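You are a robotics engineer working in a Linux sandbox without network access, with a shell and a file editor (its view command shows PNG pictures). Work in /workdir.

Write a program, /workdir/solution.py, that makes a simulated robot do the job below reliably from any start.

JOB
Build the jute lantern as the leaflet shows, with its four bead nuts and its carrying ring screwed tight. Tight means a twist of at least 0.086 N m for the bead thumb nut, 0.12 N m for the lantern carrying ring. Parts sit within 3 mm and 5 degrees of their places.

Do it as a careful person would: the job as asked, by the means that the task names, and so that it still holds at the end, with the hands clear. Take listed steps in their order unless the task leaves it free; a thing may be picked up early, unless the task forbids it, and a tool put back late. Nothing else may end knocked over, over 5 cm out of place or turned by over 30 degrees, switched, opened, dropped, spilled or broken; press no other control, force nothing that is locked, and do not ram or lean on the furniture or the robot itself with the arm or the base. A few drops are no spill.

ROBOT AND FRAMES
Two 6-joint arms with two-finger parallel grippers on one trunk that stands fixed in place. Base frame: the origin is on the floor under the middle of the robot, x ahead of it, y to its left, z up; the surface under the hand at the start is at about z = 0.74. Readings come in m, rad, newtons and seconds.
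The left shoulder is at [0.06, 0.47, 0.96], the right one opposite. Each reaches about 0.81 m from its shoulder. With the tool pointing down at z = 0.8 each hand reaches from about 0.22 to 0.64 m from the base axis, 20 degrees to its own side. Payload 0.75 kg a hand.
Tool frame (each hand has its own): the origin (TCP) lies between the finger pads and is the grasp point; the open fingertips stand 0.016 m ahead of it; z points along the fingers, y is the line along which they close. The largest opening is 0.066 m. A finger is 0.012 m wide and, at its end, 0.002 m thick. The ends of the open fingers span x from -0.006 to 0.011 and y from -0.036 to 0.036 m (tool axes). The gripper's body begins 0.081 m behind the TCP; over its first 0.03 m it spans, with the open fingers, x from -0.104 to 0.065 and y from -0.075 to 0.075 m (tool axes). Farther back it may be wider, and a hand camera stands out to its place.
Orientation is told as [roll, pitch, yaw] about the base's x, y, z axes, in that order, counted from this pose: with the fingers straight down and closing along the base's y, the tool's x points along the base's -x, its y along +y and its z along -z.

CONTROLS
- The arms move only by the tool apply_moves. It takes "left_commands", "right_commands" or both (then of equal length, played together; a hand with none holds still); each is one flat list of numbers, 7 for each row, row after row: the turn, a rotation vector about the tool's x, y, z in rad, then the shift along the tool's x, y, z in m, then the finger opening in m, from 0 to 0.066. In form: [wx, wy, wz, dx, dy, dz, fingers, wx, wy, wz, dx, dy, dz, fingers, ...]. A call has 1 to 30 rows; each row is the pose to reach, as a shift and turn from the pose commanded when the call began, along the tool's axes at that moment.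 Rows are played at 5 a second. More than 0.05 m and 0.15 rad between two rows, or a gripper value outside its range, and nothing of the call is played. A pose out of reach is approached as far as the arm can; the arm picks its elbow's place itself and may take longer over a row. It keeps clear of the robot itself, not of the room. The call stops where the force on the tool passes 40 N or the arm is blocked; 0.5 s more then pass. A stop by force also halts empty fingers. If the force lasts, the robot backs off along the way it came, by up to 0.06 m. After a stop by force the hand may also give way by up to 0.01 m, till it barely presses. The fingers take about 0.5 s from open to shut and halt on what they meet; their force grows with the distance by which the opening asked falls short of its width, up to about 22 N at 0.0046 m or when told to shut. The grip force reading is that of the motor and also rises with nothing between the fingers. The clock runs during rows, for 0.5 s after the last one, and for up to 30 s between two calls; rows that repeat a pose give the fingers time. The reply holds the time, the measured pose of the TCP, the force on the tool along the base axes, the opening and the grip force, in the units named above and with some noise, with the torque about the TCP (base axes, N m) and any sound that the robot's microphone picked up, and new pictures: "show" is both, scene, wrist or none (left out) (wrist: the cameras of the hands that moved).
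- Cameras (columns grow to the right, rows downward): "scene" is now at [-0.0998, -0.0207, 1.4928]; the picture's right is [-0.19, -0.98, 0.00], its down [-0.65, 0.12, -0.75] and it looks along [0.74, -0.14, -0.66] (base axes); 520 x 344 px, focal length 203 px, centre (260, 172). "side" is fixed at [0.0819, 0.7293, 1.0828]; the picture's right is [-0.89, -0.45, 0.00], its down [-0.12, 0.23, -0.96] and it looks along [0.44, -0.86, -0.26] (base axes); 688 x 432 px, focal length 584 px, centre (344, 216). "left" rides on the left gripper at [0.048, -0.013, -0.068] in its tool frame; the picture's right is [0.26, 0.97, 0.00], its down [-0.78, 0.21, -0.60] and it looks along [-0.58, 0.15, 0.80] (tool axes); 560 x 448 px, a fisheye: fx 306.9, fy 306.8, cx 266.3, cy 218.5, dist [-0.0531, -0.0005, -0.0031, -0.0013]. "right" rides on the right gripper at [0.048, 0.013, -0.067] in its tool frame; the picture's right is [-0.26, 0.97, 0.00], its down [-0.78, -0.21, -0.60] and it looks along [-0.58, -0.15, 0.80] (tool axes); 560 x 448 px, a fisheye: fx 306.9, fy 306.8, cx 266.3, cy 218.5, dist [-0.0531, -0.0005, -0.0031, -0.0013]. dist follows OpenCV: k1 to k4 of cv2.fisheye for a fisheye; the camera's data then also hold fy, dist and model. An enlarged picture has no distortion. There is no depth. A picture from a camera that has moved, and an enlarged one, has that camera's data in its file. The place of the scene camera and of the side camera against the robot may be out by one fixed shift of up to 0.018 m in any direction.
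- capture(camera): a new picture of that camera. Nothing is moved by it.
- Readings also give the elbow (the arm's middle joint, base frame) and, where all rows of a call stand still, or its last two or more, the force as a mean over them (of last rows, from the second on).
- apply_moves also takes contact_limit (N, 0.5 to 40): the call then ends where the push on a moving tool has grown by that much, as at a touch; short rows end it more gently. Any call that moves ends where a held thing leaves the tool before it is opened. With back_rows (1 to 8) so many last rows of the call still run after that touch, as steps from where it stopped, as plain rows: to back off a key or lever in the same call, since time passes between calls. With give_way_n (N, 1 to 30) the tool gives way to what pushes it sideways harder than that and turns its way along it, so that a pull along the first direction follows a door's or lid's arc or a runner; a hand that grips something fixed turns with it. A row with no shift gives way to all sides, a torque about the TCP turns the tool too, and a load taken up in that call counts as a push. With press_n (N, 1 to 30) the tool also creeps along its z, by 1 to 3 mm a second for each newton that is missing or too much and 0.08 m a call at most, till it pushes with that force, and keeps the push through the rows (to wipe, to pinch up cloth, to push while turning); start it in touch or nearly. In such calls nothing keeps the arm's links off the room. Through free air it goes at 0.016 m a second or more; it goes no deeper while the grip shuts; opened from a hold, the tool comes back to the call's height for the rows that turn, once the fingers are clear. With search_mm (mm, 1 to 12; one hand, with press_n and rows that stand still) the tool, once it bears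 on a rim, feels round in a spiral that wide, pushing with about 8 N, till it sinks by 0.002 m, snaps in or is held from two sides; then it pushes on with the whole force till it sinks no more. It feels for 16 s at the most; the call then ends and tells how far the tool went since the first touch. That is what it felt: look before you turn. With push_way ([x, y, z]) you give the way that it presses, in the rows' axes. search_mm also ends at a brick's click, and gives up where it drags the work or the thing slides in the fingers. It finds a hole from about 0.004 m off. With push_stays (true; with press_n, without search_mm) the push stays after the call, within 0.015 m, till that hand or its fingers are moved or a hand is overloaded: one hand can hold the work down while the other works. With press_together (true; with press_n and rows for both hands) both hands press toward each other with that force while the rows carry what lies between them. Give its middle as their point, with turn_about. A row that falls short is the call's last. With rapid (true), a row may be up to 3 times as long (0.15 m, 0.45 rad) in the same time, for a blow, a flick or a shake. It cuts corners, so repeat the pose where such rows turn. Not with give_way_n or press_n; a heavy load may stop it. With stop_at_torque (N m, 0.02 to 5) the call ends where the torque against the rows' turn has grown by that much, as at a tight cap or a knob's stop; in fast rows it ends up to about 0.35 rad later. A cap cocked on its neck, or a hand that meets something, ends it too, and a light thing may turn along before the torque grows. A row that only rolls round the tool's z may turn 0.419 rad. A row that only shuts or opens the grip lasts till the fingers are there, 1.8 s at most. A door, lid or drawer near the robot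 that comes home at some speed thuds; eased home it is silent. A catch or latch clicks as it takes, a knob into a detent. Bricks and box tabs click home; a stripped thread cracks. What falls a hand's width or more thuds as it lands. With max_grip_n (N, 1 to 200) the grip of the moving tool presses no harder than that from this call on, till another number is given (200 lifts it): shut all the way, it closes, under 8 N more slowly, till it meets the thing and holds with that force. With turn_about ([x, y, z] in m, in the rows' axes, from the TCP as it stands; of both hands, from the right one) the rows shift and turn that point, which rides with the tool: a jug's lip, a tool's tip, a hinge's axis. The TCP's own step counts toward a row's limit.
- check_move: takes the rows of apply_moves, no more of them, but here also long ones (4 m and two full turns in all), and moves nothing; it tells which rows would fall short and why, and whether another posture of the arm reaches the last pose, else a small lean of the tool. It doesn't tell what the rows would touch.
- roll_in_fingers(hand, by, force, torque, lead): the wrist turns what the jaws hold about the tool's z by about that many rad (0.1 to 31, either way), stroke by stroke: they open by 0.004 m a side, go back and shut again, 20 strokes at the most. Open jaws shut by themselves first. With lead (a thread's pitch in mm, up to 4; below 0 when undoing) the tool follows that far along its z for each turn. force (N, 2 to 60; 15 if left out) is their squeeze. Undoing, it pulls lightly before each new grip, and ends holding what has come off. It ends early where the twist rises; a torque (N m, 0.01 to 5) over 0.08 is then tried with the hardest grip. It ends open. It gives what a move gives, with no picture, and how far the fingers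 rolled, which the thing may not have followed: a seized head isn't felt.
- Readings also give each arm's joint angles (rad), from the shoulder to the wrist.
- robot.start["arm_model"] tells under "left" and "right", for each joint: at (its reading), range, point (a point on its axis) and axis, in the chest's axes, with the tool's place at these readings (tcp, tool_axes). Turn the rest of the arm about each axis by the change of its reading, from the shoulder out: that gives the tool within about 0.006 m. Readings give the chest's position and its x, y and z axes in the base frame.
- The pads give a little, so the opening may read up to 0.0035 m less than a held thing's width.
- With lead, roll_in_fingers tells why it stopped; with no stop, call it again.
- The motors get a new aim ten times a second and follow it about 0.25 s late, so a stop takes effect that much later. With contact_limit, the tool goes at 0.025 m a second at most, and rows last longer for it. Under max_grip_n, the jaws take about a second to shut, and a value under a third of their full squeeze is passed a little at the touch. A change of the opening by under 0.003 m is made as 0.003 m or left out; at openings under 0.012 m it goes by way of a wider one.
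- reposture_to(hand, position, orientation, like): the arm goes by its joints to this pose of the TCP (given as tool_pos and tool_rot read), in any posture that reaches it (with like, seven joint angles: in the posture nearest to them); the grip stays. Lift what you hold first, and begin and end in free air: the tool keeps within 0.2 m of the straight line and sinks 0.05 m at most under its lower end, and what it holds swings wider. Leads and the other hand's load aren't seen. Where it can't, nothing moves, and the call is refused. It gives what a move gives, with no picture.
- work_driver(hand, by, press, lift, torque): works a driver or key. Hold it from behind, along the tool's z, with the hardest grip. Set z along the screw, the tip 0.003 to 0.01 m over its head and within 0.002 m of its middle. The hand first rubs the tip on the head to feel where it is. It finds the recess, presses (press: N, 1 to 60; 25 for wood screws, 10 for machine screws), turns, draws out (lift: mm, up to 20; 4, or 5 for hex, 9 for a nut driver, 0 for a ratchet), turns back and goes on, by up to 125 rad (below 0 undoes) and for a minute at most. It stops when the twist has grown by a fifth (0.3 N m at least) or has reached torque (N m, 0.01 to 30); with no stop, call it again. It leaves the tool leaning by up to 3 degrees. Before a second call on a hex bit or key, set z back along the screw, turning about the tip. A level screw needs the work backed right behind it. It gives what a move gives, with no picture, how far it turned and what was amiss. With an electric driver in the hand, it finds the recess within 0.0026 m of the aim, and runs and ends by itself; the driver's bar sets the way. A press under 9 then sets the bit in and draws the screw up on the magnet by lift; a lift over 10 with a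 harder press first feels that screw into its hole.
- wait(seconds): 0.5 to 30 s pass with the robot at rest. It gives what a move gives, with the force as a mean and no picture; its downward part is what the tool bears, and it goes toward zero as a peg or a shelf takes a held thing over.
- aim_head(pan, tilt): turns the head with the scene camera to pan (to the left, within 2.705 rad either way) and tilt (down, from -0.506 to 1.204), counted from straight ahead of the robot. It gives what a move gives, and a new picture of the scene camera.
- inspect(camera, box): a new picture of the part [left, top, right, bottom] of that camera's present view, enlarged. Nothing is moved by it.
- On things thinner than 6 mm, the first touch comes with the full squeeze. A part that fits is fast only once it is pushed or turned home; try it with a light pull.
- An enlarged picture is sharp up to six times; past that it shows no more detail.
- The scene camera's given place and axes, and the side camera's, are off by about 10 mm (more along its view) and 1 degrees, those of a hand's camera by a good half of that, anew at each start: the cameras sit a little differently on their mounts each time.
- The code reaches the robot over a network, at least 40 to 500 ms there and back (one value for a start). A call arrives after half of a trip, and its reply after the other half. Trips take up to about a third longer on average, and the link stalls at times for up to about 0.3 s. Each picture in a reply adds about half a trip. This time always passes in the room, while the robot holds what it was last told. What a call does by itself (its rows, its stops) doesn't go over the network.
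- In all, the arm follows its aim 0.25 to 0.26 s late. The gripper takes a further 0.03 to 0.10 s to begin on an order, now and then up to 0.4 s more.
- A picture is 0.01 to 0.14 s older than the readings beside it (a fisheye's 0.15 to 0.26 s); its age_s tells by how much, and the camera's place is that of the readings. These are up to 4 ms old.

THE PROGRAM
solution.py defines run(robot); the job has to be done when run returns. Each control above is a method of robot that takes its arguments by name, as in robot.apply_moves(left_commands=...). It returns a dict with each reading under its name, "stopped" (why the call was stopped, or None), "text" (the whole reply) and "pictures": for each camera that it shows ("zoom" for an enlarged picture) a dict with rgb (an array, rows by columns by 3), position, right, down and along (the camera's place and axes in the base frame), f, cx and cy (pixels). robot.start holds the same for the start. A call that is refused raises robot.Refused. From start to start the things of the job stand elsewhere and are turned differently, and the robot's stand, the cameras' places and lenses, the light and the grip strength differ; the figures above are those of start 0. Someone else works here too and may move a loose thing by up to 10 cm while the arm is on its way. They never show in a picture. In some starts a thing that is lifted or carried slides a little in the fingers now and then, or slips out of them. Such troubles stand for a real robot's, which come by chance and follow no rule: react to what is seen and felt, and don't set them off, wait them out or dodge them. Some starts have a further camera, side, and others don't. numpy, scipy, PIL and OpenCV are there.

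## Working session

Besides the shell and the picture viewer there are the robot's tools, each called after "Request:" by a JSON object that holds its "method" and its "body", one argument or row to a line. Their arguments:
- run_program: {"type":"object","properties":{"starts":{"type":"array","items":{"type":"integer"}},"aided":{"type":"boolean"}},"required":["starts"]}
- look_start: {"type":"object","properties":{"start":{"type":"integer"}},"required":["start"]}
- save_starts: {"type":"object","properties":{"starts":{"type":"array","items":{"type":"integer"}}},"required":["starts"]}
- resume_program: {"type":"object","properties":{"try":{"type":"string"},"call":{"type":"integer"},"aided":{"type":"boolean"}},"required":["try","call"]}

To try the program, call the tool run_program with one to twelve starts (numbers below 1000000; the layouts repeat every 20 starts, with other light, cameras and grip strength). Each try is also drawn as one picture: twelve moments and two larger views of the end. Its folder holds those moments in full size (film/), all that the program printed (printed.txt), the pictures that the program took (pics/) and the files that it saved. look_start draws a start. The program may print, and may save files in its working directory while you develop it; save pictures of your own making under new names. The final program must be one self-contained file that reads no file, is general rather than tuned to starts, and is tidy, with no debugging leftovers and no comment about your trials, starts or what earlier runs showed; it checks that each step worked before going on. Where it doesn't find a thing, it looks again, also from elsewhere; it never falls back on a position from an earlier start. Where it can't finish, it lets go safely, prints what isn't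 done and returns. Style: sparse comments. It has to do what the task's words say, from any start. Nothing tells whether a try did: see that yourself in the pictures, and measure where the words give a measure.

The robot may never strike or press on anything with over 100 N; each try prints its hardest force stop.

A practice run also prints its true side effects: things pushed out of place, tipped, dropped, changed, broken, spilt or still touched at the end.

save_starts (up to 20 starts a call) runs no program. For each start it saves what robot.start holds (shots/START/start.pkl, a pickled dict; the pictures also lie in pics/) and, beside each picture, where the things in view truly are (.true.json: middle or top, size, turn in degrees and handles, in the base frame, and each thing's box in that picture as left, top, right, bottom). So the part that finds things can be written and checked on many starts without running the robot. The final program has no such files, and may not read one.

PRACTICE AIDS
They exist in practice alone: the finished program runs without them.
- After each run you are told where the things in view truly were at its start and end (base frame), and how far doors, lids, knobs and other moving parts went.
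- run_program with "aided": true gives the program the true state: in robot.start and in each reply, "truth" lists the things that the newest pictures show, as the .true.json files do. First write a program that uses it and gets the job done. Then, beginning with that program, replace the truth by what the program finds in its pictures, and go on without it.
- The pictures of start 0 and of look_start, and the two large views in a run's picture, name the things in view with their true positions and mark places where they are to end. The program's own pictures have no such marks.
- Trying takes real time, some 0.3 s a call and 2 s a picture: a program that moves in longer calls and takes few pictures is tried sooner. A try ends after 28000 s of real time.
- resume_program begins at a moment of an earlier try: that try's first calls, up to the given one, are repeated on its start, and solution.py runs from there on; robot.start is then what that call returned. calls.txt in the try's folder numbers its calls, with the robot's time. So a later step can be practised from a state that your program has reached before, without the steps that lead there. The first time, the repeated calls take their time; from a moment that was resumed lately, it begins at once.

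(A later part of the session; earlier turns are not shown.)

View /tmp/a.png

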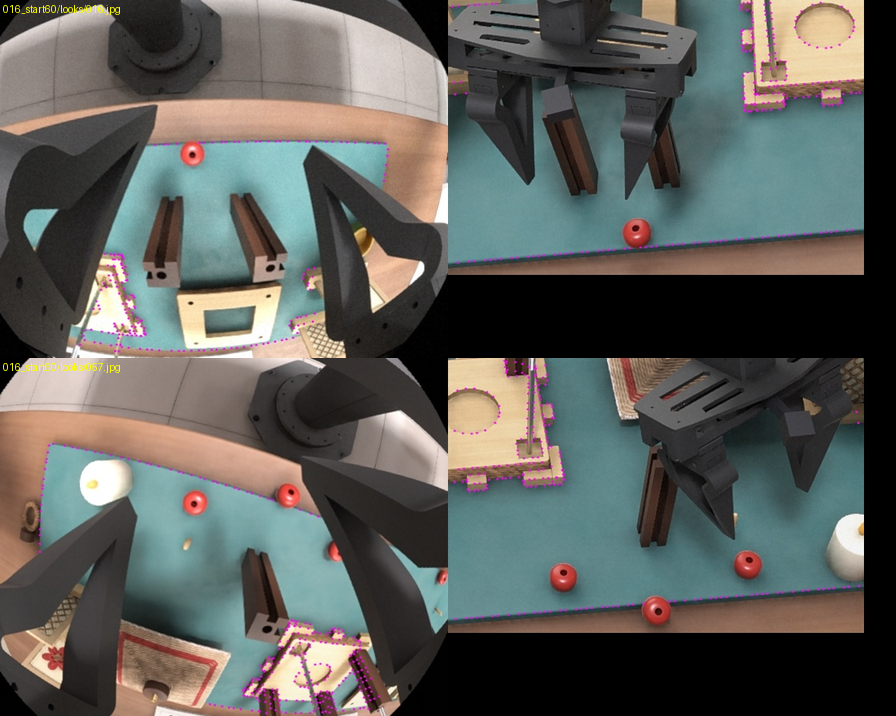

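```bash
cd /workdir; V='look' W=150 tools/lg 016_start70 'STEP 15' 14; grep -h "grip roof" runs/016_start*/log.txt | cut -c1-40; echo; V='look|^\[[0-9]+ [0-9]+s\] +nut|shut' W=210 tools/lg 016_start60 'ARC' 400 | sed -E 's/gap.*F [0-9.]+ //' | awk 'NR<8 || (NR>48 && NR<100)'
```

```text
[389 631s] STEP 15 roof
[397 655s] GONE roof [36.1 -190.7 -0.5] 0.8 1.0
[397 655s] FOUND roof 0.7 0.8 0.8 p[34.7 -190.2 0.6] lean[0 0] yaw-0.0
[397 655s] EXAMINED roof p[35.2 -190.3 0.2] lean[0.1 -0.2] yaw0.1
[397 655s] PLAN roof 0 pick right
[399 663s] roof 0.8/345 p[34.8 -190.1 0.1] lean[0.1 0] yaw-89.9 d [-0.1 0 0 -0.4 0.2 -0.1]
[402 668s] grip roof 20.2 30.0 [0 -0.1 -0.1 -0.5 0 -0.5]
[402 668s] TROUBLE the grip missed the roof
[411 687s] GONE roof [34.8 -190.1 0.1] 0.8 1.0
[411 687s] FOUND roof 0.7 0.8 0.8 p[34.5 -190.1 0.5] lean[0 0] yaw-0.0
[411 687s] EXAMINED roof p[35.1 -190.4 0.1] lean[0.1 -0.1] yaw0.0
[411 687s] PLAN roof 0 pick right
[413 694s] roof 0.8/343 p[34.5 -190.1 0.1] lean[0 0] yaw-89.9 d [-0.1 0 0.1 -0.6 0.2 0]
[416 700s] grip roof 20.0 30.0 [-0.1 0.1 0 -1 -0.5 -0.8]
[419 691s] grip roof 20.70 30.00 [-0.01 
[433 722s] grip roof 21.80 30.00 [ 0.2  
[449 754s] grip roof 22.30 30.00 [ 0.08 
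[463 785s] grip roof 21.60 30.00 [-0.04 
[480 818s] grip roof 21.50 30.00 [ 0.37 
[494 848s] grip roof 21.50 30.00 [ 0.23 
[402 668s] grip roof 20.20 30.00 [-0.07 
[416 700s] grip roof 20.00 30.00 [-0.11 
[430 731s] grip roof 20.20 30.00 [-0.18 
[445 763s] grip roof 20.50 30.00 [ 0.06 
[461 796s] grip roof 20.20 30.00 [ 0.16 
[475 829s] grip roof 20.30 30.00 [-0.42 

[487 637s] ARC nut left 40.0 -360.0 -448.0
[501 667s] turn -448.0 twist 0 False f [-16 9 -0.8] m [-0.1 -0.2 0.1] lag [1.4 0.8 -26.8 2.7 9.7 6.2]
[507 673s] STROKE turns 0.2 height 5.7 tight False felt 0 seated 0.0
[512 681s] turn -448.0 twist 0 False f [-15.2 10.1 1.4] m [0 -0.1 0] lag [-2.9 3.9 -30.1 8.4 12.6 -4.1]
[518 687s] STROKE turns 0.4 height 5.5 tight False felt 0 seated 0.0
[523 696s] turn -448.0 twist 0 False f [-16.4 9.6 -2.5] m [0 0 0] lag [-3.3 -3.9 -37.3 8.5 13.7 -1.5]
[529 702s] STROKE turns 0.7 height 5.6 tight False felt 0 seated 0.0
[724 964s] STROKE turns 5.8 height 1.1 tight False felt 0 seated 0.0
[729 971s] turn -405.8 twist 0 False f [11.4 -11.9 -0.4] m [0.1 0 0.0] lag [-2.8 -55.6 6.7 -2.0 -8.0 2.6]
[730 974s] turn -448.0 twist 0 False f [-15.5 7.7 2.7] m [0 -0.1 0.2] lag [-4.0 -8.8 -5.1 4.0 -3.4 -11.5]
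[736 980s] STROKE turns 6.1 height 1.1 tight True felt 0 seated 0.0
[741 986s] turn -405.8 twist -0.1 False f [9.7 -10.5 -3] m [0 -0.1 0.2] lag [-4.7 -55.0 3.6 7.6 -3.5 -21.0]
[747 991s] STROKE turns 6.2 height 0.9 tight True felt 1 seated 0.0
[750 996s] turn -405.8 twist 0 False f [10.6 -11.7 -1.1] m [0.1 0.1 0.1] lag [-1.7 -52.7 0.4 -4.2 -3.8 -6.3]
[756 1000s] STROKE turns 6.3 height 0.9 tight True felt 2 seated 0.0
[759 1005s] CHECKPOINT 12
[759 1005s] STEP 12 nut
[763 1014s] PLAN nut 0.9 pick right
[767 1022s] GONE nut [-167.9 -203.2 7.5] 1.0 1.0
[768 1022s] FOUND nut 0.5 0.6 1.0 p[-169.3 -204.2 10.6] lean[3.5 2.0] yaw120.1
[768 1022s] EXAMINED nut p[-168.3 -203.4 8.9] lean[-2.4 -3.2] yaw120.0
[768 1022s] PLAN nut 0.5 pick right
[774 1035s] grip nut 19.7 20.5 [0 0 -0.1 0 0 -0.6]
[777 1038s] PLAN nut 0.1 insert right
[786 1056s] insert nut h 21.6 due inf misses 0 [0 0.4 -0.2 -1.0 0.2] [-0.2 0.1 0]
[797 1064s] insert nut h 0 due 7.5 misses 0 [-0.9 2.9 -0.2 -0.4 -1.5] [-0.2 0.1 0]
[805 1070s] PLACED nut 0.8 1.6 0.3 2.9
[805 1070s] ARC nut right 30.0 100.0 -28.0
[818 1098s] turn -28.0 twist 0 False f [-11.9 -13.4 -1.3] m [0.1 0 0] lag [2.9 0.4 -28.1 -6.8 8.5 3.9]
[824 1105s] STROKE turns 0.3 height 4.9 tight False felt 0 seated 0.0
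[826 1111s] turn -28.0 twist 0 False f [-12.7 -14.9 -0.4] m [0.1 -0.1 0] lag [7.2 -7.3 -13.9 -3.3 3.2 6.3]
[832 1118s] STROKE turns 0.7 height 4.3 tight False felt 0 seated 0.0
[835 1126s] turn -28.0 twist 0 False f [-13.2 -16.7 -0.5] m [0.1 0 0.1] lag [6.9 -11.0 -5.0 -4.0 -3.7 5.0]
[841 1132s] STROKE turns 1.0 height 3.8 tight False felt 0 seated 0.0
[845 1142s] turn -28.0 twist 0 False f [-11.6 -14.7 0.6] m [0.1 0 0.1] lag [6.3 1.5 -28.1 -2.3 10.5 0.6]
[851 1148s] STROKE turns 1.4 height 3.5 tight False felt 0 seated 0.0
[853 1154s] turn -28.0 twist 0 False f [-12.1 -14.7 -2.1] m [0.1 0 0.1] lag [5.7 -8.8 -14.1 -5.1 3.1 5.3]
[859 1161s] STROKE turns 1.7 height 3.4 tight False felt 0 seated 0.0
[862 1168s] turn -28.0 twist 0 False f [-10.2 -14.5 -2.3] m [0.1 -0.1 0.1] lag [7.7 -17.4 -0.1 -6.8 -2.3 13.7]
[868 1175s] STROKE turns 2.1 height 3.1 tight False felt 0 seated 0.0
[870 1182s] turn -28.0 twist 0 False f [-12.7 -15.6 -1] m [0.1 -0.1 0.1] lag [8.1 -14.9 -1.2 -5.7 -5.0 9.6]
[876 1188s] STROKE turns 2.4 height 2.8 tight False felt 0 seated 0.0
[878 1196s] turn -28.0 twist 0 False f [-13.1 -15.7 0.4] m [0.1 0 0.1] lag [6.9 6.0 -40.6 -0.8 18.7 2.2]
[884 1203s] STROKE turns 2.8 height 2.4 tight False felt 0 seated 0.0
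[886 1212s] turn -28.0 twist 0 False f [-12.6 -14.8 -1.5] m [0.2 -0.1 0.1] lag [7.0 -0.1 -27.9 -5.4 10.1 1.2]
[892 1218s] STROKE turns 3.2 height 2.1 tight False felt 0 seated 0.0
[897 1230s] turn -28.0 twist 0 False f [-12.5 -15.3 -2.2] m [0.1 -0.1 0.1] lag [6.5 -6.0 -17.6 -4.0 4 5.4]
[903 1236s] STROKE turns 3.5 height 1.7 tight False felt 0 seated 0.0
[908 1247s] turn -28.0 twist 0 False f [-12.4 -15.4 0.5] m [0.1 0 0.1] lag [8.7 -15.8 1.8 -9.8 -4.3 12.8]
[914 1254s] STROKE turns 3.9 height 1.5 tight False felt 0 seated 0.0
[919 1264s] turn -28.0 twist 0 False f [-13.1 -15.2 1.6] m [0.1 0 0.1] lag [9.3 -1.5 -13.9 -1.8 3.1 13.6]
[925 1270s] STROKE turns 4.2 height 1.1 tight False felt 0 seated 0.0
[930 1277s] turn 54.1 twist 0 False f [11 6 0.1] m [0 0.3 0] lag [7.9 -46.6 -2.2 -17.7 -2.7 20.6]
[931 1279s] turn 8.3 twist 0 False f [-9.1 -9.5 0.9] m [0.2 0 0] lag [6.5 3.3 -27.6 -0.9 17.6 -0.2]
[932 1281s] turn -28.0 twist 0 False f [-12.2 -15.8 0.1] m [0.2 -0.1 0.1] lag [6.5 -1.6 -17.3 1.2 2.6 -1.2]
[938 1288s] STROKE turns 4.6 height 0.9 tight False felt 0 seated 0.0
[943 1296s] turn 54.1 twist 0 False f [14.9 8.1 -2.6] m [-0.1 0.1 0] lag [6.7 -54.7 -3.2 -10.8 -4.7 19.1]
[944 1298s] turn 8.3 twist 0 False f [-7.9 -10.2 -2.4] m [0.2 -0.2 0.1] lag [5.5 -3.8 -29.3 -3.3 11.0 4.3]
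```

```bash
cd /workdir; ls; wc -l src/*.py dev/*.py; cat solution.py
```

```text
dev
pics
runs
shots
solution.py
src
start0
tools
   144 src/a_geom.py
   365 src/b_shapes.py
   266 src/c_vision.py
   224 src/d_arm.py
   164 src/e_cell.py
   146 src/f_survey.py
   130 src/g_grips.py
   240 src/h_hands.py
   204 src/i_find.py
   272 src/j_job.py
    50 dev/bundle.py
    33 dev/data.py
     2 dev/ed.py
    38 dev/err1.py
    28 dev/err2.py
    38 dev/err3.py
    43 dev/exp_screw.py
    43 dev/fing.py
    14 dev/fr.py
    28 dev/fr2.py
    17 dev/fr3.py
    36 dev/geo1.py
    15 dev/geo2.py
    17 dev/geo3.py
    14 dev/geo4.py
    88 dev/harness.py
    72 dev/k0.py
     7 dev/leaf.py
    24 dev/lib.py
    69 dev/mock.py
    41 dev/plan1.py
    17 dev/plan2.py
    49 dev/t_find.py
     9 dev/t_kit.py
    34 dev/t_ring.py
     4 dev/t_show.py
     9 dev/t_sv.py
    21 dev/t_tone.py
  3015 total
exec(open('/workdir/dev/harness.py').read())
MODES={70:('post','plate','roof','ring'),64:('post','plate','roof','ring'),77:('post','plate','nut'),60:('post','plate','nut')}
def go(robot):
    w,name=restore(robot)
    if not w:
        w=Builder(robot); w.prepare(); log('missing',w.missing()); checkpoint(w,'0'); name='0'
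    for n,place in enumerate(w.places()):
        if n<int(name) or place.kind not in MODES.get(START,[place.kind]): continue
        if STATE['t']>1250: break
        log('STEP',n,place.kind); w.fit_in(place); checkpoint(w,str(n+1))
    for a in w.arms: w.park(a)
run=guarded(go)
```

```bash
cd /workdir; cat src/a_geom.py src/b_shapes.py
```

```text
"""Builds the jute lantern: finds the kit, plans tilted grasps, and seats each part under the cameras."""
import itertools
from functools import partial

import cv2
import numpy as np
from scipy.sparse.csgraph import dijkstra
from scipy.spatial import ConvexHull
from scipy.spatial.transform import Rotation

MM = 1e-3
DEG = np.pi / 180
UP = np.array([0.0, 0.0, 1.0])
EYE = np.eye(3)
norm = np.linalg.norm


class Trouble(Exception):
    """A step did not work out."""


class Stopped(Trouble):
    """The robot ended a move early."""


# ---------------------------------------------------------------- geometry

def vec(*values):
    return np.array(values, float)


def first(items):
    return items[0]


def unit(v):
    return v / np.maximum(norm(v, axis=-1, keepdims=True), 1e-12)


def wrap(angle, period=2 * np.pi):
    return (angle + period / 2) % period - period / 2


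def axis_turn(angle, i, j):
    angle = np.asarray(angle, float)
    R = np.zeros(angle.shape + (3, 3))
    R[..., 3 - i - j, 3 - i - j] = 1
    R[..., i, i] = R[..., j, j] = np.cos(angle)
    R[..., j, i] = np.sin(angle)
    R[..., i, j] = -R[..., j, i]
    return R


def rot_x(angle):
    return axis_turn(angle, 1, 2)


def rot_y(angle):
    return axis_turn(angle, 2, 0)


def rot_z(angle):
    return axis_turn(angle, 0, 1)


def turn(w):
    return Rotation.from_rotvec(w).as_matrix()


def turn_vector(R):
    return Rotation.from_matrix(R.reshape(-1, 3, 3)).as_rotvec().reshape(R.shape[:-1])


def shortest_turn(a, b):
    axis = np.cross(a, b)
    if norm(axis) < 1e-9:
        return EYE if a @ b > 0 else turn(np.pi * unit(np.cross(a, [0.3, 0.5, 0.8])))
    return turn(unit(axis) * np.arctan2(norm(axis), a @ b))


def frame(R=EYE, p=(0.0, 0.0, 0.0)):
    R, p = np.asarray(R, float), np.asarray(p, float)
    T = np.zeros(np.broadcast_shapes(R.shape[:-2], p.shape[:-1]) + (4, 4))
    T[..., :3, :3] = R
    T[..., :3, 3] = p
    T[..., 3, 3] = 1
    return T


def at(x, y, z, yaw=0.0):
    return frame(rot_z(yaw), (x, y, z))


def inv(T):
    R = np.swapaxes(T[..., :3, :3], -1, -2)
    return frame(R, -(R @ T[..., :3, 3:])[..., 0])


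def carry(T, points):
    return points @ np.swapaxes(T[..., :3, :3], -1, -2) + (T[..., None, :3, 3] if np.ndim(points) > 1 else T[:3, 3])


def shifted(T, step):
    return frame(T[..., :3, :3], T[..., :3, 3] + step)


def nudged(T, twist):
    return frame(turn(twist[:3]) @ T[:3, :3], T[:3, 3] + twist[3:])


def squared(T):
    u, _, v = np.linalg.svd(T[:3, :3])
    return frame(u @ v, T[:3, 3])


def twist_between(A, B):
    return np.concatenate([turn_vector(B[..., :3, :3] @ np.swapaxes(A[..., :3, :3], -1, -2)), (B - A)[..., :3, 3]], -1)


def between(A, B, shares):
    twist = np.outer(shares, twist_between(A, B))
    return frame(turn(twist[:, :3]) @ A[:3, :3], A[:3, 3] + twist[:, 3:])


def turned_about(T, R, point):
    return frame(R, point - R @ point) @ T


def spread(lean, yaw, side, height):
    return np.diag(vec(lean * DEG, lean * DEG, yaw * DEG, side * MM, side * MM, height * MM) ** 2)


def lean_of(T):
    return float(np.arccos(np.clip(T[2, 2], -1, 1)))


def yaw_of(T):
    return float(np.arctan2(T[1, 0] - T[0, 1], T[0, 0] + T[1, 1]))


def circle(n, phase=0.0):
    a = (np.arange(n) + phase) * 2 * np.pi / n
    return np.c_[np.cos(a), np.sin(a), np.zeros(n)]


# ---------------------------------------------------------------- shapes (given in mm)

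# Log brightness, red-green and yellow-blue of each surface, and how far its hue may stray.
COLOURS = dict(unknown=(0, 0, 0, 9), mat=(-0.45, -0.5, -0.27, 0.22), table=(-0.4, 0.29, 0.29, 0.18),
               wood=(0.1, 0.14, 0.4, 0.2), burnt=(-0.9, 0.2, 0.35, 0.3), walnut=(-0.7, 0.26, 0.18, 0.22),
               hollow=(-1.5, 0.15, 0.12, 0.3), pocket=(-0.3, 0.16, 0.46, 0.22), paper=(0.0, 0.03, 0.2, 0.45),
               jute=(-0.05, 0.16, 0.27, 0.22), red=(-0.6, 0.95, 0.5, 0.4), brass=(-0.3, 0.1, 0.7, 0.5),
               wax=(0.4, 0.02, 0.08, 0.2), steel=(0, 0, 0, 9), robot=(-1.3, 0.0, 0.0, 0.2), bore=(-2.0, 0.6, 0.35, 0.7),
               cord=(-0.35, 0.26, 0.38, 0.22))
PAINT = {name: i for i, name in enumerate(COLOURS)}
PALETTE = np.array(list(COLOURS.values()), float)


def packed(low, high, radius):
    """Spheres (x, y, z, r) that line a box."""
    inset = np.minimum(0.7 * radius, (vec(*high) - low) / 2)
    axes = [np.linspace(a, b, int(np.ceil((b - a) / (1.3 * radius))) + 1) for a, b in zip(low + inset, high - inset)]
    return vec(*[(*p, radius) for p in itertools.product(*axes) if any(x in (a[0], a[-1]) for x, a in zip(p, axes))])


class Shape:
    """Convex solids, for hiding and for clearance, and the outline samples that pictures are matched to."""

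    def __init__(self, step=1.5):
        self.step = step
        self.solids, self.rows, self.bead, self.rim_only = [], [], None, False

    def solid(self, corners, paint, side=None, hard=True):
        corners = np.array(corners, float) * MM
        planes = np.unique(ConvexHull(corners).equations.round(7), axis=0)
        paints = np.where(np.abs(planes[:, 2]) < 0.3, PAINT[side or paint], PAINT[paint])
        middle = (corners.min(0) + corners.max(0)) / 2
        self.solids.append((planes, paints, middle, norm(corners - middle, axis=1).max(), hard, corners))

    def block(self, low, high, paint, side=None, edges=True, hard=True, R=EYE):
        corners = np.array(list(itertools.product(*zip(low, high))), float) @ R.T
        self.solid(corners, paint, side, hard)
        for i, j in itertools.combinations(range(8), 2):
            if edges and i ^ j in (1, 2, 4):
                self.line(corners[i], corners[j])

    def drum(self, radius, low, high, paint, centre=(0, 0), top=None, sides=20, hard=True, side=None):
        ring = circle(sides) * (1 + 1 / np.cos(np.pi / sides)) / 2
        self.solid(np.r_[ring * radius + [*centre, low], ring * (top or radius) + [*centre, high]], paint, side, hard)

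    def samples(self, points, tangents, length, radius, weight):
        for r in ([radius, -radius] if radius else [0]):
            n = len(points)
            self.rows.append(np.c_[points * MM, tangents, np.full((n, 3), [length * MM, r * MM, weight])])

    def line(self, a, b, radius=0.0, weight=1.0, trim=0.8):
        a, b = vec(*a), vec(*b)
        length = norm(b - a)
        n = max(int(length / self.step + 0.013), 2)
        t = (trim + (np.arange(n)[:, None] + 0.5) / n * (length - 2 * trim)) / length
        self.samples(a + (b - a) * t, np.tile((b - a) / length, (n, 1)), length / n, radius, weight)

    def loop(self, corners, z, **kw):
        for a, b in zip(corners, corners[1:] + corners[:1]):
            self.line((*a, z), (*b, z), **kw)

    def square(self, half, z, centre=(0, 0), **kw):
        self.loop([(centre[0] + i * half, centre[1] + j * half) for i, j in ((1, 1), (-1, 1), (-1, -1), (1, -1))], z, **kw)

    def round(self, radius, centre, tube=0.0, weight=1.0, R=EYE):
        n = max(int(2 * np.pi * radius / self.step), 16)
        ring = circle(n)
        self.samples(ring * radius @ R.T + centre, np.cross(UP, ring) @ R.T, 2 * np.pi * radius / n, tube, weight)

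    def finish(self, middle=None):
        self.rows = np.concatenate(self.rows) if self.rows else np.zeros((0, 9))
        self.rank = np.arange(len(self.rows)) * 0.618034 % 1
        self.corners = np.concatenate([s[5] for s in self.solids])
        self.middle = (self.corners.min(0) + self.corners.max(0)) / 2 if middle is None else middle * MM
        self.radius = norm(self.corners - self.middle, axis=1).max()
        self.width = np.abs(self.corners[:, :2]).max()
        self.spheres = packed(self.corners.min(0) / MM, self.corners.max(0) / MM, max(self.radius / MM / 8, 5)) * MM
        return self

    def outline(self, eye):
        """Points, tangents, lengths, weights and ranks of the edges as seen from eye (the shape's own axes)."""
        points, tangents, radius = self.rows[:, :3].copy(), self.rows[:, 3:6], self.rows[:, 7:8]
        ray = eye - points
        ray -= tangents * np.sum(ray * tangents, 1, keepdims=True)
        sine = np.minimum(np.abs(radius) / np.maximum(norm(ray, axis=1, keepdims=True), 1e-6), 1)
        points += unit(ray) * sine * np.abs(radius) + np.cross(tangents, unit(ray)) * np.sqrt(1 - sine ** 2) * radius
        out = [points, tangents, self.rows[:, 6], self.rows[:, 8], self.rank]
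        if self.rim_only:
            planes = self.solids[0][0]
            touches = np.abs(points @ planes[:, :3].T + planes[:, 3]) < 0.02 * MM
            facing = planes[:, :3] @ eye + planes[:, 3] > 0
            out[3] = out[3] * (np.any(touches & facing, 1) & np.any(touches & ~facing, 1))
        if self.bead:
            view = unit(eye)
            ring = circle(48) @ shortest_turn(UP, view).T
            sine = min(9 * MM / norm(eye), 1)
            extra = [self.bead(ring * np.sqrt(1 - sine ** 2) + view * sine) * MM, np.cross(view, ring),
                     np.full(48, 1.3 * MM), np.ones(48), np.arange(48) * 0.618034 % 1]
            out = [np.concatenate(pair) for pair in zip(out, extra)]
        return out


CORNERS = [(1, 1), (-1, 1), (-1, -1), (1, -1)]
DIM = dict(rod=46.0, rod_r=2.35, rod_top=141.0, thread=122.0, base=61.8, deck=18.0, pocket=10.3, recess=25.6,
           cr_out=72.0, cr_in=63.0, cr_h=10.0, cr_l=39.0, cr_m=8.0, mat_x0=-190.0, mat_x1=129.0, mat_y=389.5, mat_t=9.0,
           st_l=48.0, st_w=11.1, st_h=16.0,
           post=10.0, post_h=106.0, groove=3.0, groove_in=5.7, bore=2.9,
           pan_w=39.5, pan_t=2.5, pan_h=98.0, pan_f=8.8, plate=61.9, plate_t=8.0, window=31.6, hole=3.0,
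           roof=65.6, eave=30.0, eave_lo=26.3, peak=13.5, peak_z=55.5, band0=55.5, band1=49.0, knob=15.0, knob_z=67.0,
           stud=2.9, stud_z=77.0, plug=31.0,
           sock=25.0, sock_in=21.0, sock_h=18.0, sock_floor=3.0, wax=19.0, wax_h=39.0,
           bead=10.4, bead_h=7.5, bead_n=3.5, bead_hole=2.5, ring=15.9, ring_t=3.9, ring_z=32.0, hub=12.0, hub_h=12.0)
# The stands, pegs and strips that are fixed to the mat.
HOLDERS = dict(panel=[(x, y, 2) for x in (-20, 80) for y in (-335, 335)], post=[(-130, y, 0) for y in (-200, -135, 135, 200)],
               plate=[(35, 190, 8)])


def make_bench(d):
    s = Shape(step=4)
    s.block((-230, -600, -40), (330, 600, -d['mat_t']), 'table', edges=False)
    s.block((d['mat_x0'], -d['mat_y'], -d['mat_t']), (d['mat_x1'], d['mat_y'], 0), 'mat', edges=False)
    outline = [(d['mat_x0'], -d['mat_y']), (d['mat_x1'], -d['mat_y']), (d['mat_x1'], d['mat_y']), (d['mat_x0'], d['mat_y'])]
    s.loop(outline, 0, weight=0.7)
    s.step = 2
    for x, y, _ in HOLDERS['panel']:
        s.block((x - d['st_w'], y - d['st_l'], 0), (x + d['st_w'], y + d['st_l'], d['st_h']), 'wood', edges=False)
        for z in (0, d['st_h']):
            s.loop([(x + i * d['st_w'], y + j * d['st_l']) for i, j in CORNERS], z, trim=3)
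    for x, y, _ in HOLDERS['post']:
        s.drum(2, 0, 23, 'wood', (x, y), sides=6)
    for x, y, z in HOLDERS['plate']:
        for side in (y - 46.5, y + 46.5):
            s.block((x - 30, side - 4, 0), (x + 30, side + 4, z), 'wood', edges=False)
    s.step = 1.5
    for k in range(4):
        for low, high in ((-d['cr_m'], d['cr_m']), (d['cr_l'], d['cr_out']), (-d['cr_out'], -d['cr_l'])):
            s.block((d['cr_in'], low, 0), (d['cr_out'], high, d['cr_h']), 'wood', R=rot_z(k * np.pi / 2))
    return s.finish()


def make_base(d):
    s = Shape()
    half, deck, w = d['base'], d['deck'], d['pocket']
    s.block((-half, -half, 0), (half, half, deck), 'wood', 'burnt', edges=False)
    s.square(half, deck, trim=5)
    s.square(half, 0, trim=5, weight=0.5)
    s.drum(d['recess'], deck - 1, deck + 0.02, 'pocket', hard=False)
    s.round(d['recess'], (0, 0, deck))
    for x, y in np.array(CORNERS) * d['rod']:
        s.block((x - w, y - w, deck - 1), (x + w, y + w, deck + 0.02), 'pocket', edges=False, hard=False)
        s.square(w, deck, (x, y))
        s.drum(d['rod_r'], deck, d['rod_top'], 'steel', (x, y), sides=10)
        s.line((x, y, deck), (x, y, d['thread']), d['rod_r'], weight=0.5)
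        s.line((x, y, d['thread']), (x, y, d['rod_top']), d['rod_r'])
        s.round(2.0, (x, y, d['rod_top'] - 0.5))
    return s.finish()


def make_post(d):
    """Grooves face its +x and +y."""
    s = Shape()
    w, h, g, deep = d['post'], d['post_h'], d['groove'], d['groove_in']
    s.block((-w, -w, 0), (w, w, h), 'walnut', edges=False)
    s.block((deep, -g, -0.02), (w + 0.02, g, h + 0.02), 'hollow', edges=False, hard=False)
    s.block((-g, deep, -0.02), (g, w + 0.02, h + 0.02), 'hollow', edges=False, hard=False)
    s.drum(d['bore'], -0.02, h + 0.02, 'hollow', sides=12, hard=False)
    section = [(-w, -w), (w, -w), (w, -g), (deep, -g), (deep, g), (w, g), (w, w), (g, w), (g, deep), (-g, deep), (-g, w), (-w, w)]
    for z in (0, h):
        s.loop(section, z, weight=1.5, trim=0.5)
        s.round(d['bore'], (0, 0, z))
    for x, y in section:
        if max(abs(x), abs(y)) == w:
            s.line((x, y, 0), (x, y, h), weight=1.0 if abs(x) == abs(y) else 0.5)
    return s.finish()


def make_panel(d):
    """Stands on its origin and faces along x."""
    s = Shape()
    t, w, h, f = d['pan_t'], d['pan_w'], d['pan_h'], d['pan_f']
    s.block((-t, -w, 0), (t, w, h), 'wood')
    s.block((-t - 0.02, f - w, f), (t + 0.02, w - f, h - f), 'paper', edges=False, hard=False)
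    for x in (-t, t):
        field = [(x, f - w, f), (x, w - f, f), (x, w - f, h - f), (x, f - w, h - f)]
        for a, b in zip(field, field[1:] + field[:1]):
            s.line(a, b, weight=0.4)
    return s.finish()


def make_plate(d):
    s = Shape()
    w, t, gap = d['plate'], d['plate_t'], d['window']
    for k, (i, j) in enumerate(CORNERS):
        s.block((gap, -w, 0), (w, w, t), 'wood', 'burnt', edges=False, R=rot_z(k * np.pi / 2))
        s.drum(d['hole'], -0.02, t + 0.02, 'hollow', (i * d['rod'], j * d['rod']), sides=12, hard=False)
        for z in (0, t):
            s.round(d['hole'], (i * d['rod'], j * d['rod'], z))
    for z in (0, t):
        s.square(w, z, trim=5)
        s.square(gap, z)
    return s.finish()


def make_roof(d):
    s = Shape()

    def level(half):
        z = d['eave'] + (d['peak_z'] - d['eave']) * (d['roof'] - half) / (d['roof'] - d['peak'])
        return [(i * half, j * half, z) for i, j in CORNERS]

    s.solid(level(d['roof']) + level(d['peak']) + [(x, y, d['eave_lo']) for x, y, _ in level(d['roof'])], 'jute')
    s.solid([(x, y, z + 0.05) for x, y, z in level(d['band0']) + level(d['band1'])], 'red', hard=False)
    s.block((-d['plug'], -d['plug'], 0), (d['plug'], d['plug'], d['eave_lo']), 'unknown', edges=False)
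    s.square(d['roof'], d['eave'], trim=3)
    s.square(d['roof'], d['eave_lo'], trim=3, weight=0.6)
    for half in (d['band0'], d['band1']):
        s.square(half, level(half)[0][2], trim=3, weight=0.6)
    s.drum(d['knob'], d['peak_z'], d['knob_z'], 'walnut')
    s.line((0, 0, d['peak_z']), (0, 0, d['knob_z']), d['knob'], weight=1.5)
    s.round(d['knob'], (0, 0, d['knob_z']), weight=1.5)
    s.round(d['knob'], (0, 0, d['peak_z']))
    s.drum(d['stud'], d['knob_z'], d['stud_z'], 'brass', sides=12)
    s.line((0, 0, d['knob_z']), (0, 0, d['stud_z']), d['stud'], weight=1.5)
    return s.finish()


def make_socket(d):
    s = Shape()
    s.drum(d['sock'], 0, d['sock_h'], 'brass', sides=28, side='steel', hard=False)
    s.drum(d['sock_in'], 0.1, d['sock_floor'], 'steel', sides=12)
    spokes = circle(16)
    for k in range(16):
        s.solid([spokes[j] * r + UP * z for j in (k - 1, k) for r in (d['sock_in'] + 0.2, d['sock'] - 0.2)
                 for z in (0.1, d['sock_h'] - 0.1)], 'steel')
    s.drum(d['sock_in'], 1, d['sock_h'] + 0.02, 'steel', sides=28, hard=False)
    s.line((0, 0, 0), (0, 0, d['sock_h']), d['sock'])
    for radius, z in ((d['sock'], 0), (d['sock'], d['sock_h']), (d['sock_in'], d['sock_h'])):
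        s.round(radius, (0, 0, z))
    return s.finish()


def make_candle(d):
    s = Shape()
    s.drum(d['wax'], 0, d['wax_h'], 'wax', sides=24)
    s.drum(3.5, d['wax_h'], 57, 'brass', top=1.5, sides=8)
    s.line((0, 0, 0), (0, 0, d['wax_h']), d['wax'])
    for z in (0, d['wax_h']):
        s.round(d['wax'], (0, 0, z))
    return s.finish()


def make_nut(d):
    """Its origin is its middle."""
    s = Shape(step=1)
    axes, power = vec(d['bead'], d['bead_h']), d['bead_n'] / (d['bead_n'] - 1)

    def farthest(ways):
        scaled = np.c_[norm(ways[:, :2], axis=1), np.abs(ways[:, 2])] * axes
        r, z = (axes * (scaled / norm(scaled, power, axis=1, keepdims=True)) ** (power - 1)).T
        return np.c_[unit(ways[:, :2]) * r[:, None], z * np.sign(ways[:, 2])]

    s.bead = farthest
    s.solid(s.bead(np.concatenate([circle(12, k / 2) * np.cos(a) + UP * np.sin(a)
                                   for k, a in enumerate(np.linspace(-1.45, 1.45, 7))])), 'red')
    s.drum(d['bead_hole'], -d['bead_h'], d['bead_h'], 'bore', sides=10, hard=False)
    for z in (-d['bead_h'], d['bead_h']):
        s.round(d['bead_hole'], (0, 0, z), weight=1.5)
    return s.finish()


def make_ring(d):
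    """Stands on its hub; the loop lies in its x-z plane."""
    s = Shape()
    s.drum(d['hub'], 0, d['hub_h'], 'walnut')
    s.line((0, 0, 0), (0, 0, d['hub_h']), d['hub'], weight=1.5)
    for z in (0, d['hub_h']):
        s.round(d['hub'], (0, 0, z), weight=1.5)
    R, centre = rot_x(np.pi / 2), vec(0, 0, d['ring_z'])
    s.round(d['ring'], centre, d['ring_t'], weight=0.7, R=R)
    spokes, section = circle(12) @ R.T, circle(6) * d['ring_t'] * 1.08
    rims = [centre + np.outer(d['ring'] + section[:, 0], spoke) + np.outer(section[:, 1], R[:, 2]) for spoke in spokes]
    for k in range(12):
        s.solid(np.r_[rims[k - 1], rims[k]], 'cord')
    return s.finish(centre)


MAKERS = dict(bench=make_bench, base=make_base, socket=make_socket, candle=make_candle, post=make_post,
              panel=make_panel, plate=make_plate, nut=make_nut, roof=make_roof, ring=make_ring)


def make_leaflet():
    """The room that the leaning leaflet takes up behind the middle of its lower edge."""
    s = Shape()
    s.solid([(x, y, z) for y in (-222, 222) for x, z in ((-10, -9), (220, -9), (220, 250), (65, 250))], 'unknown')
    return s.finish()


FINGER_BOXES = [((-27, 5, -58), (27, 28, -34)), ((-20, 5, -73), (20, 28, -58))]


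def palm_boxes(side):
    return [((-22, -75, -97), (22, 75, -70), 9), ((-40, -25, -125), (22, 25, -97), 11),
            ((22, side * 14.5 - 11, -100), (65, side * 14.5 + 11, -80), 8), ((44, side * 14.5 - 10, -80), (64, side * 14.5 + 10, -66), 6),
            ((-107, -24, -129), (-40, 24, -81), 14), ((-28, -28, -220), (28, 28, -125), 22)]


def finger_section(back, side):
    x0, x1, y0, y1 = -1.05 - 0.347 * back, 8.8 + 0.204 * back, 0.095 * back, 1.6 + 0.436 * back
    return vec(*[(x, side * y, 16 - back) for x, y in ((x0, y0), (x1, y0), (x1, y1), (x0, y1))])


def make_finger(side):
    """Its origin is where the tool point lies when the fingers are shut."""
    s = Shape()
    s.rim_only = True
    tip = finger_section(0, side)
    s.solid(np.r_[tip, finger_section(50, side)], 'robot')
    for k in range(4):
        s.line(tip[k], finger_section(36, side)[k], trim=0.01)
        s.line(tip[k], tip[k - 1], trim=0.2)
    for low, high in FINGER_BOXES:
        s.block(vec(*low) * [1, side, 1], vec(*high) * [1, side, 1], 'robot', edges=False)
    return s.finish()


def make_blocks(boxes):
    s = Shape()
    for low, high, *_ in boxes:
        s.block(low, high, 'robot', edges=False)
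    return s.finish()


def hand_spheres(side):
    """Rows of x, y, z, radius and how the sphere follows the opening."""
    rows = [np.insert(packed(*box) + [0, 0, 0, 2], 4, 0, 1) for box in palm_boxes(side)]
    for way in (1, -1):
        for back in (0, 2.5, 5, 8, 11, 14, 18, 22, 26, 31, 37, 43, 50):
            corners = finger_section(back, way)
            points = np.r_[corners, (corners[[0, 2]] + corners[[1, 3]]) / 2]
            rows.append(np.c_[points, np.full((6, 2), [0.02 * back, way * 500])])
        rows += [np.insert(packed(*box, 8) * [1, way, 1, 1], 4, way * 500, 1) for box in FINGER_BOXES]
    return np.concatenate(rows) * MM


def clearance(spheres, things, cap):
    """For each set of spheres, its least distance from the things, up to cap."""
    x, y, z, r = np.ascontiguousarray(spheres.reshape(-1, 4).T)
    gaps, reach = np.full(len(x), cap), r + cap
    bottom = z - reach
    for thing in things:
        corners = carry(thing.T, thing.shape.corners)
        low, high = corners.min(0), corners.max(0)
        some = np.flatnonzero(bottom < high[2])
        for k, values in ((1, y), (0, x)):
            some = some[np.abs(values[some] - (low[k] + high[k]) / 2) < (high[k] - low[k]) / 2 + reach[some]]
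        if not len(some):
            continue
        local = (np.c_[x[some], y[some], z[some]] - thing.p) @ thing.T[:3, :3]
        for planes, _, middle, radius, hard, _ in thing.shape.solids:
            if hard:
                few = np.flatnonzero(np.sum((local - middle) ** 2, 1) < (radius + reach[some]) ** 2)
                outside = (planes[:, :3] @ local[few].T + planes[:, 3:]).max(0) - r[some[few]]
                gaps[some[few]] = np.minimum(gaps[some[few]], outside)
    return gaps.reshape(spheres.shape[:-1]).min(-1)
```

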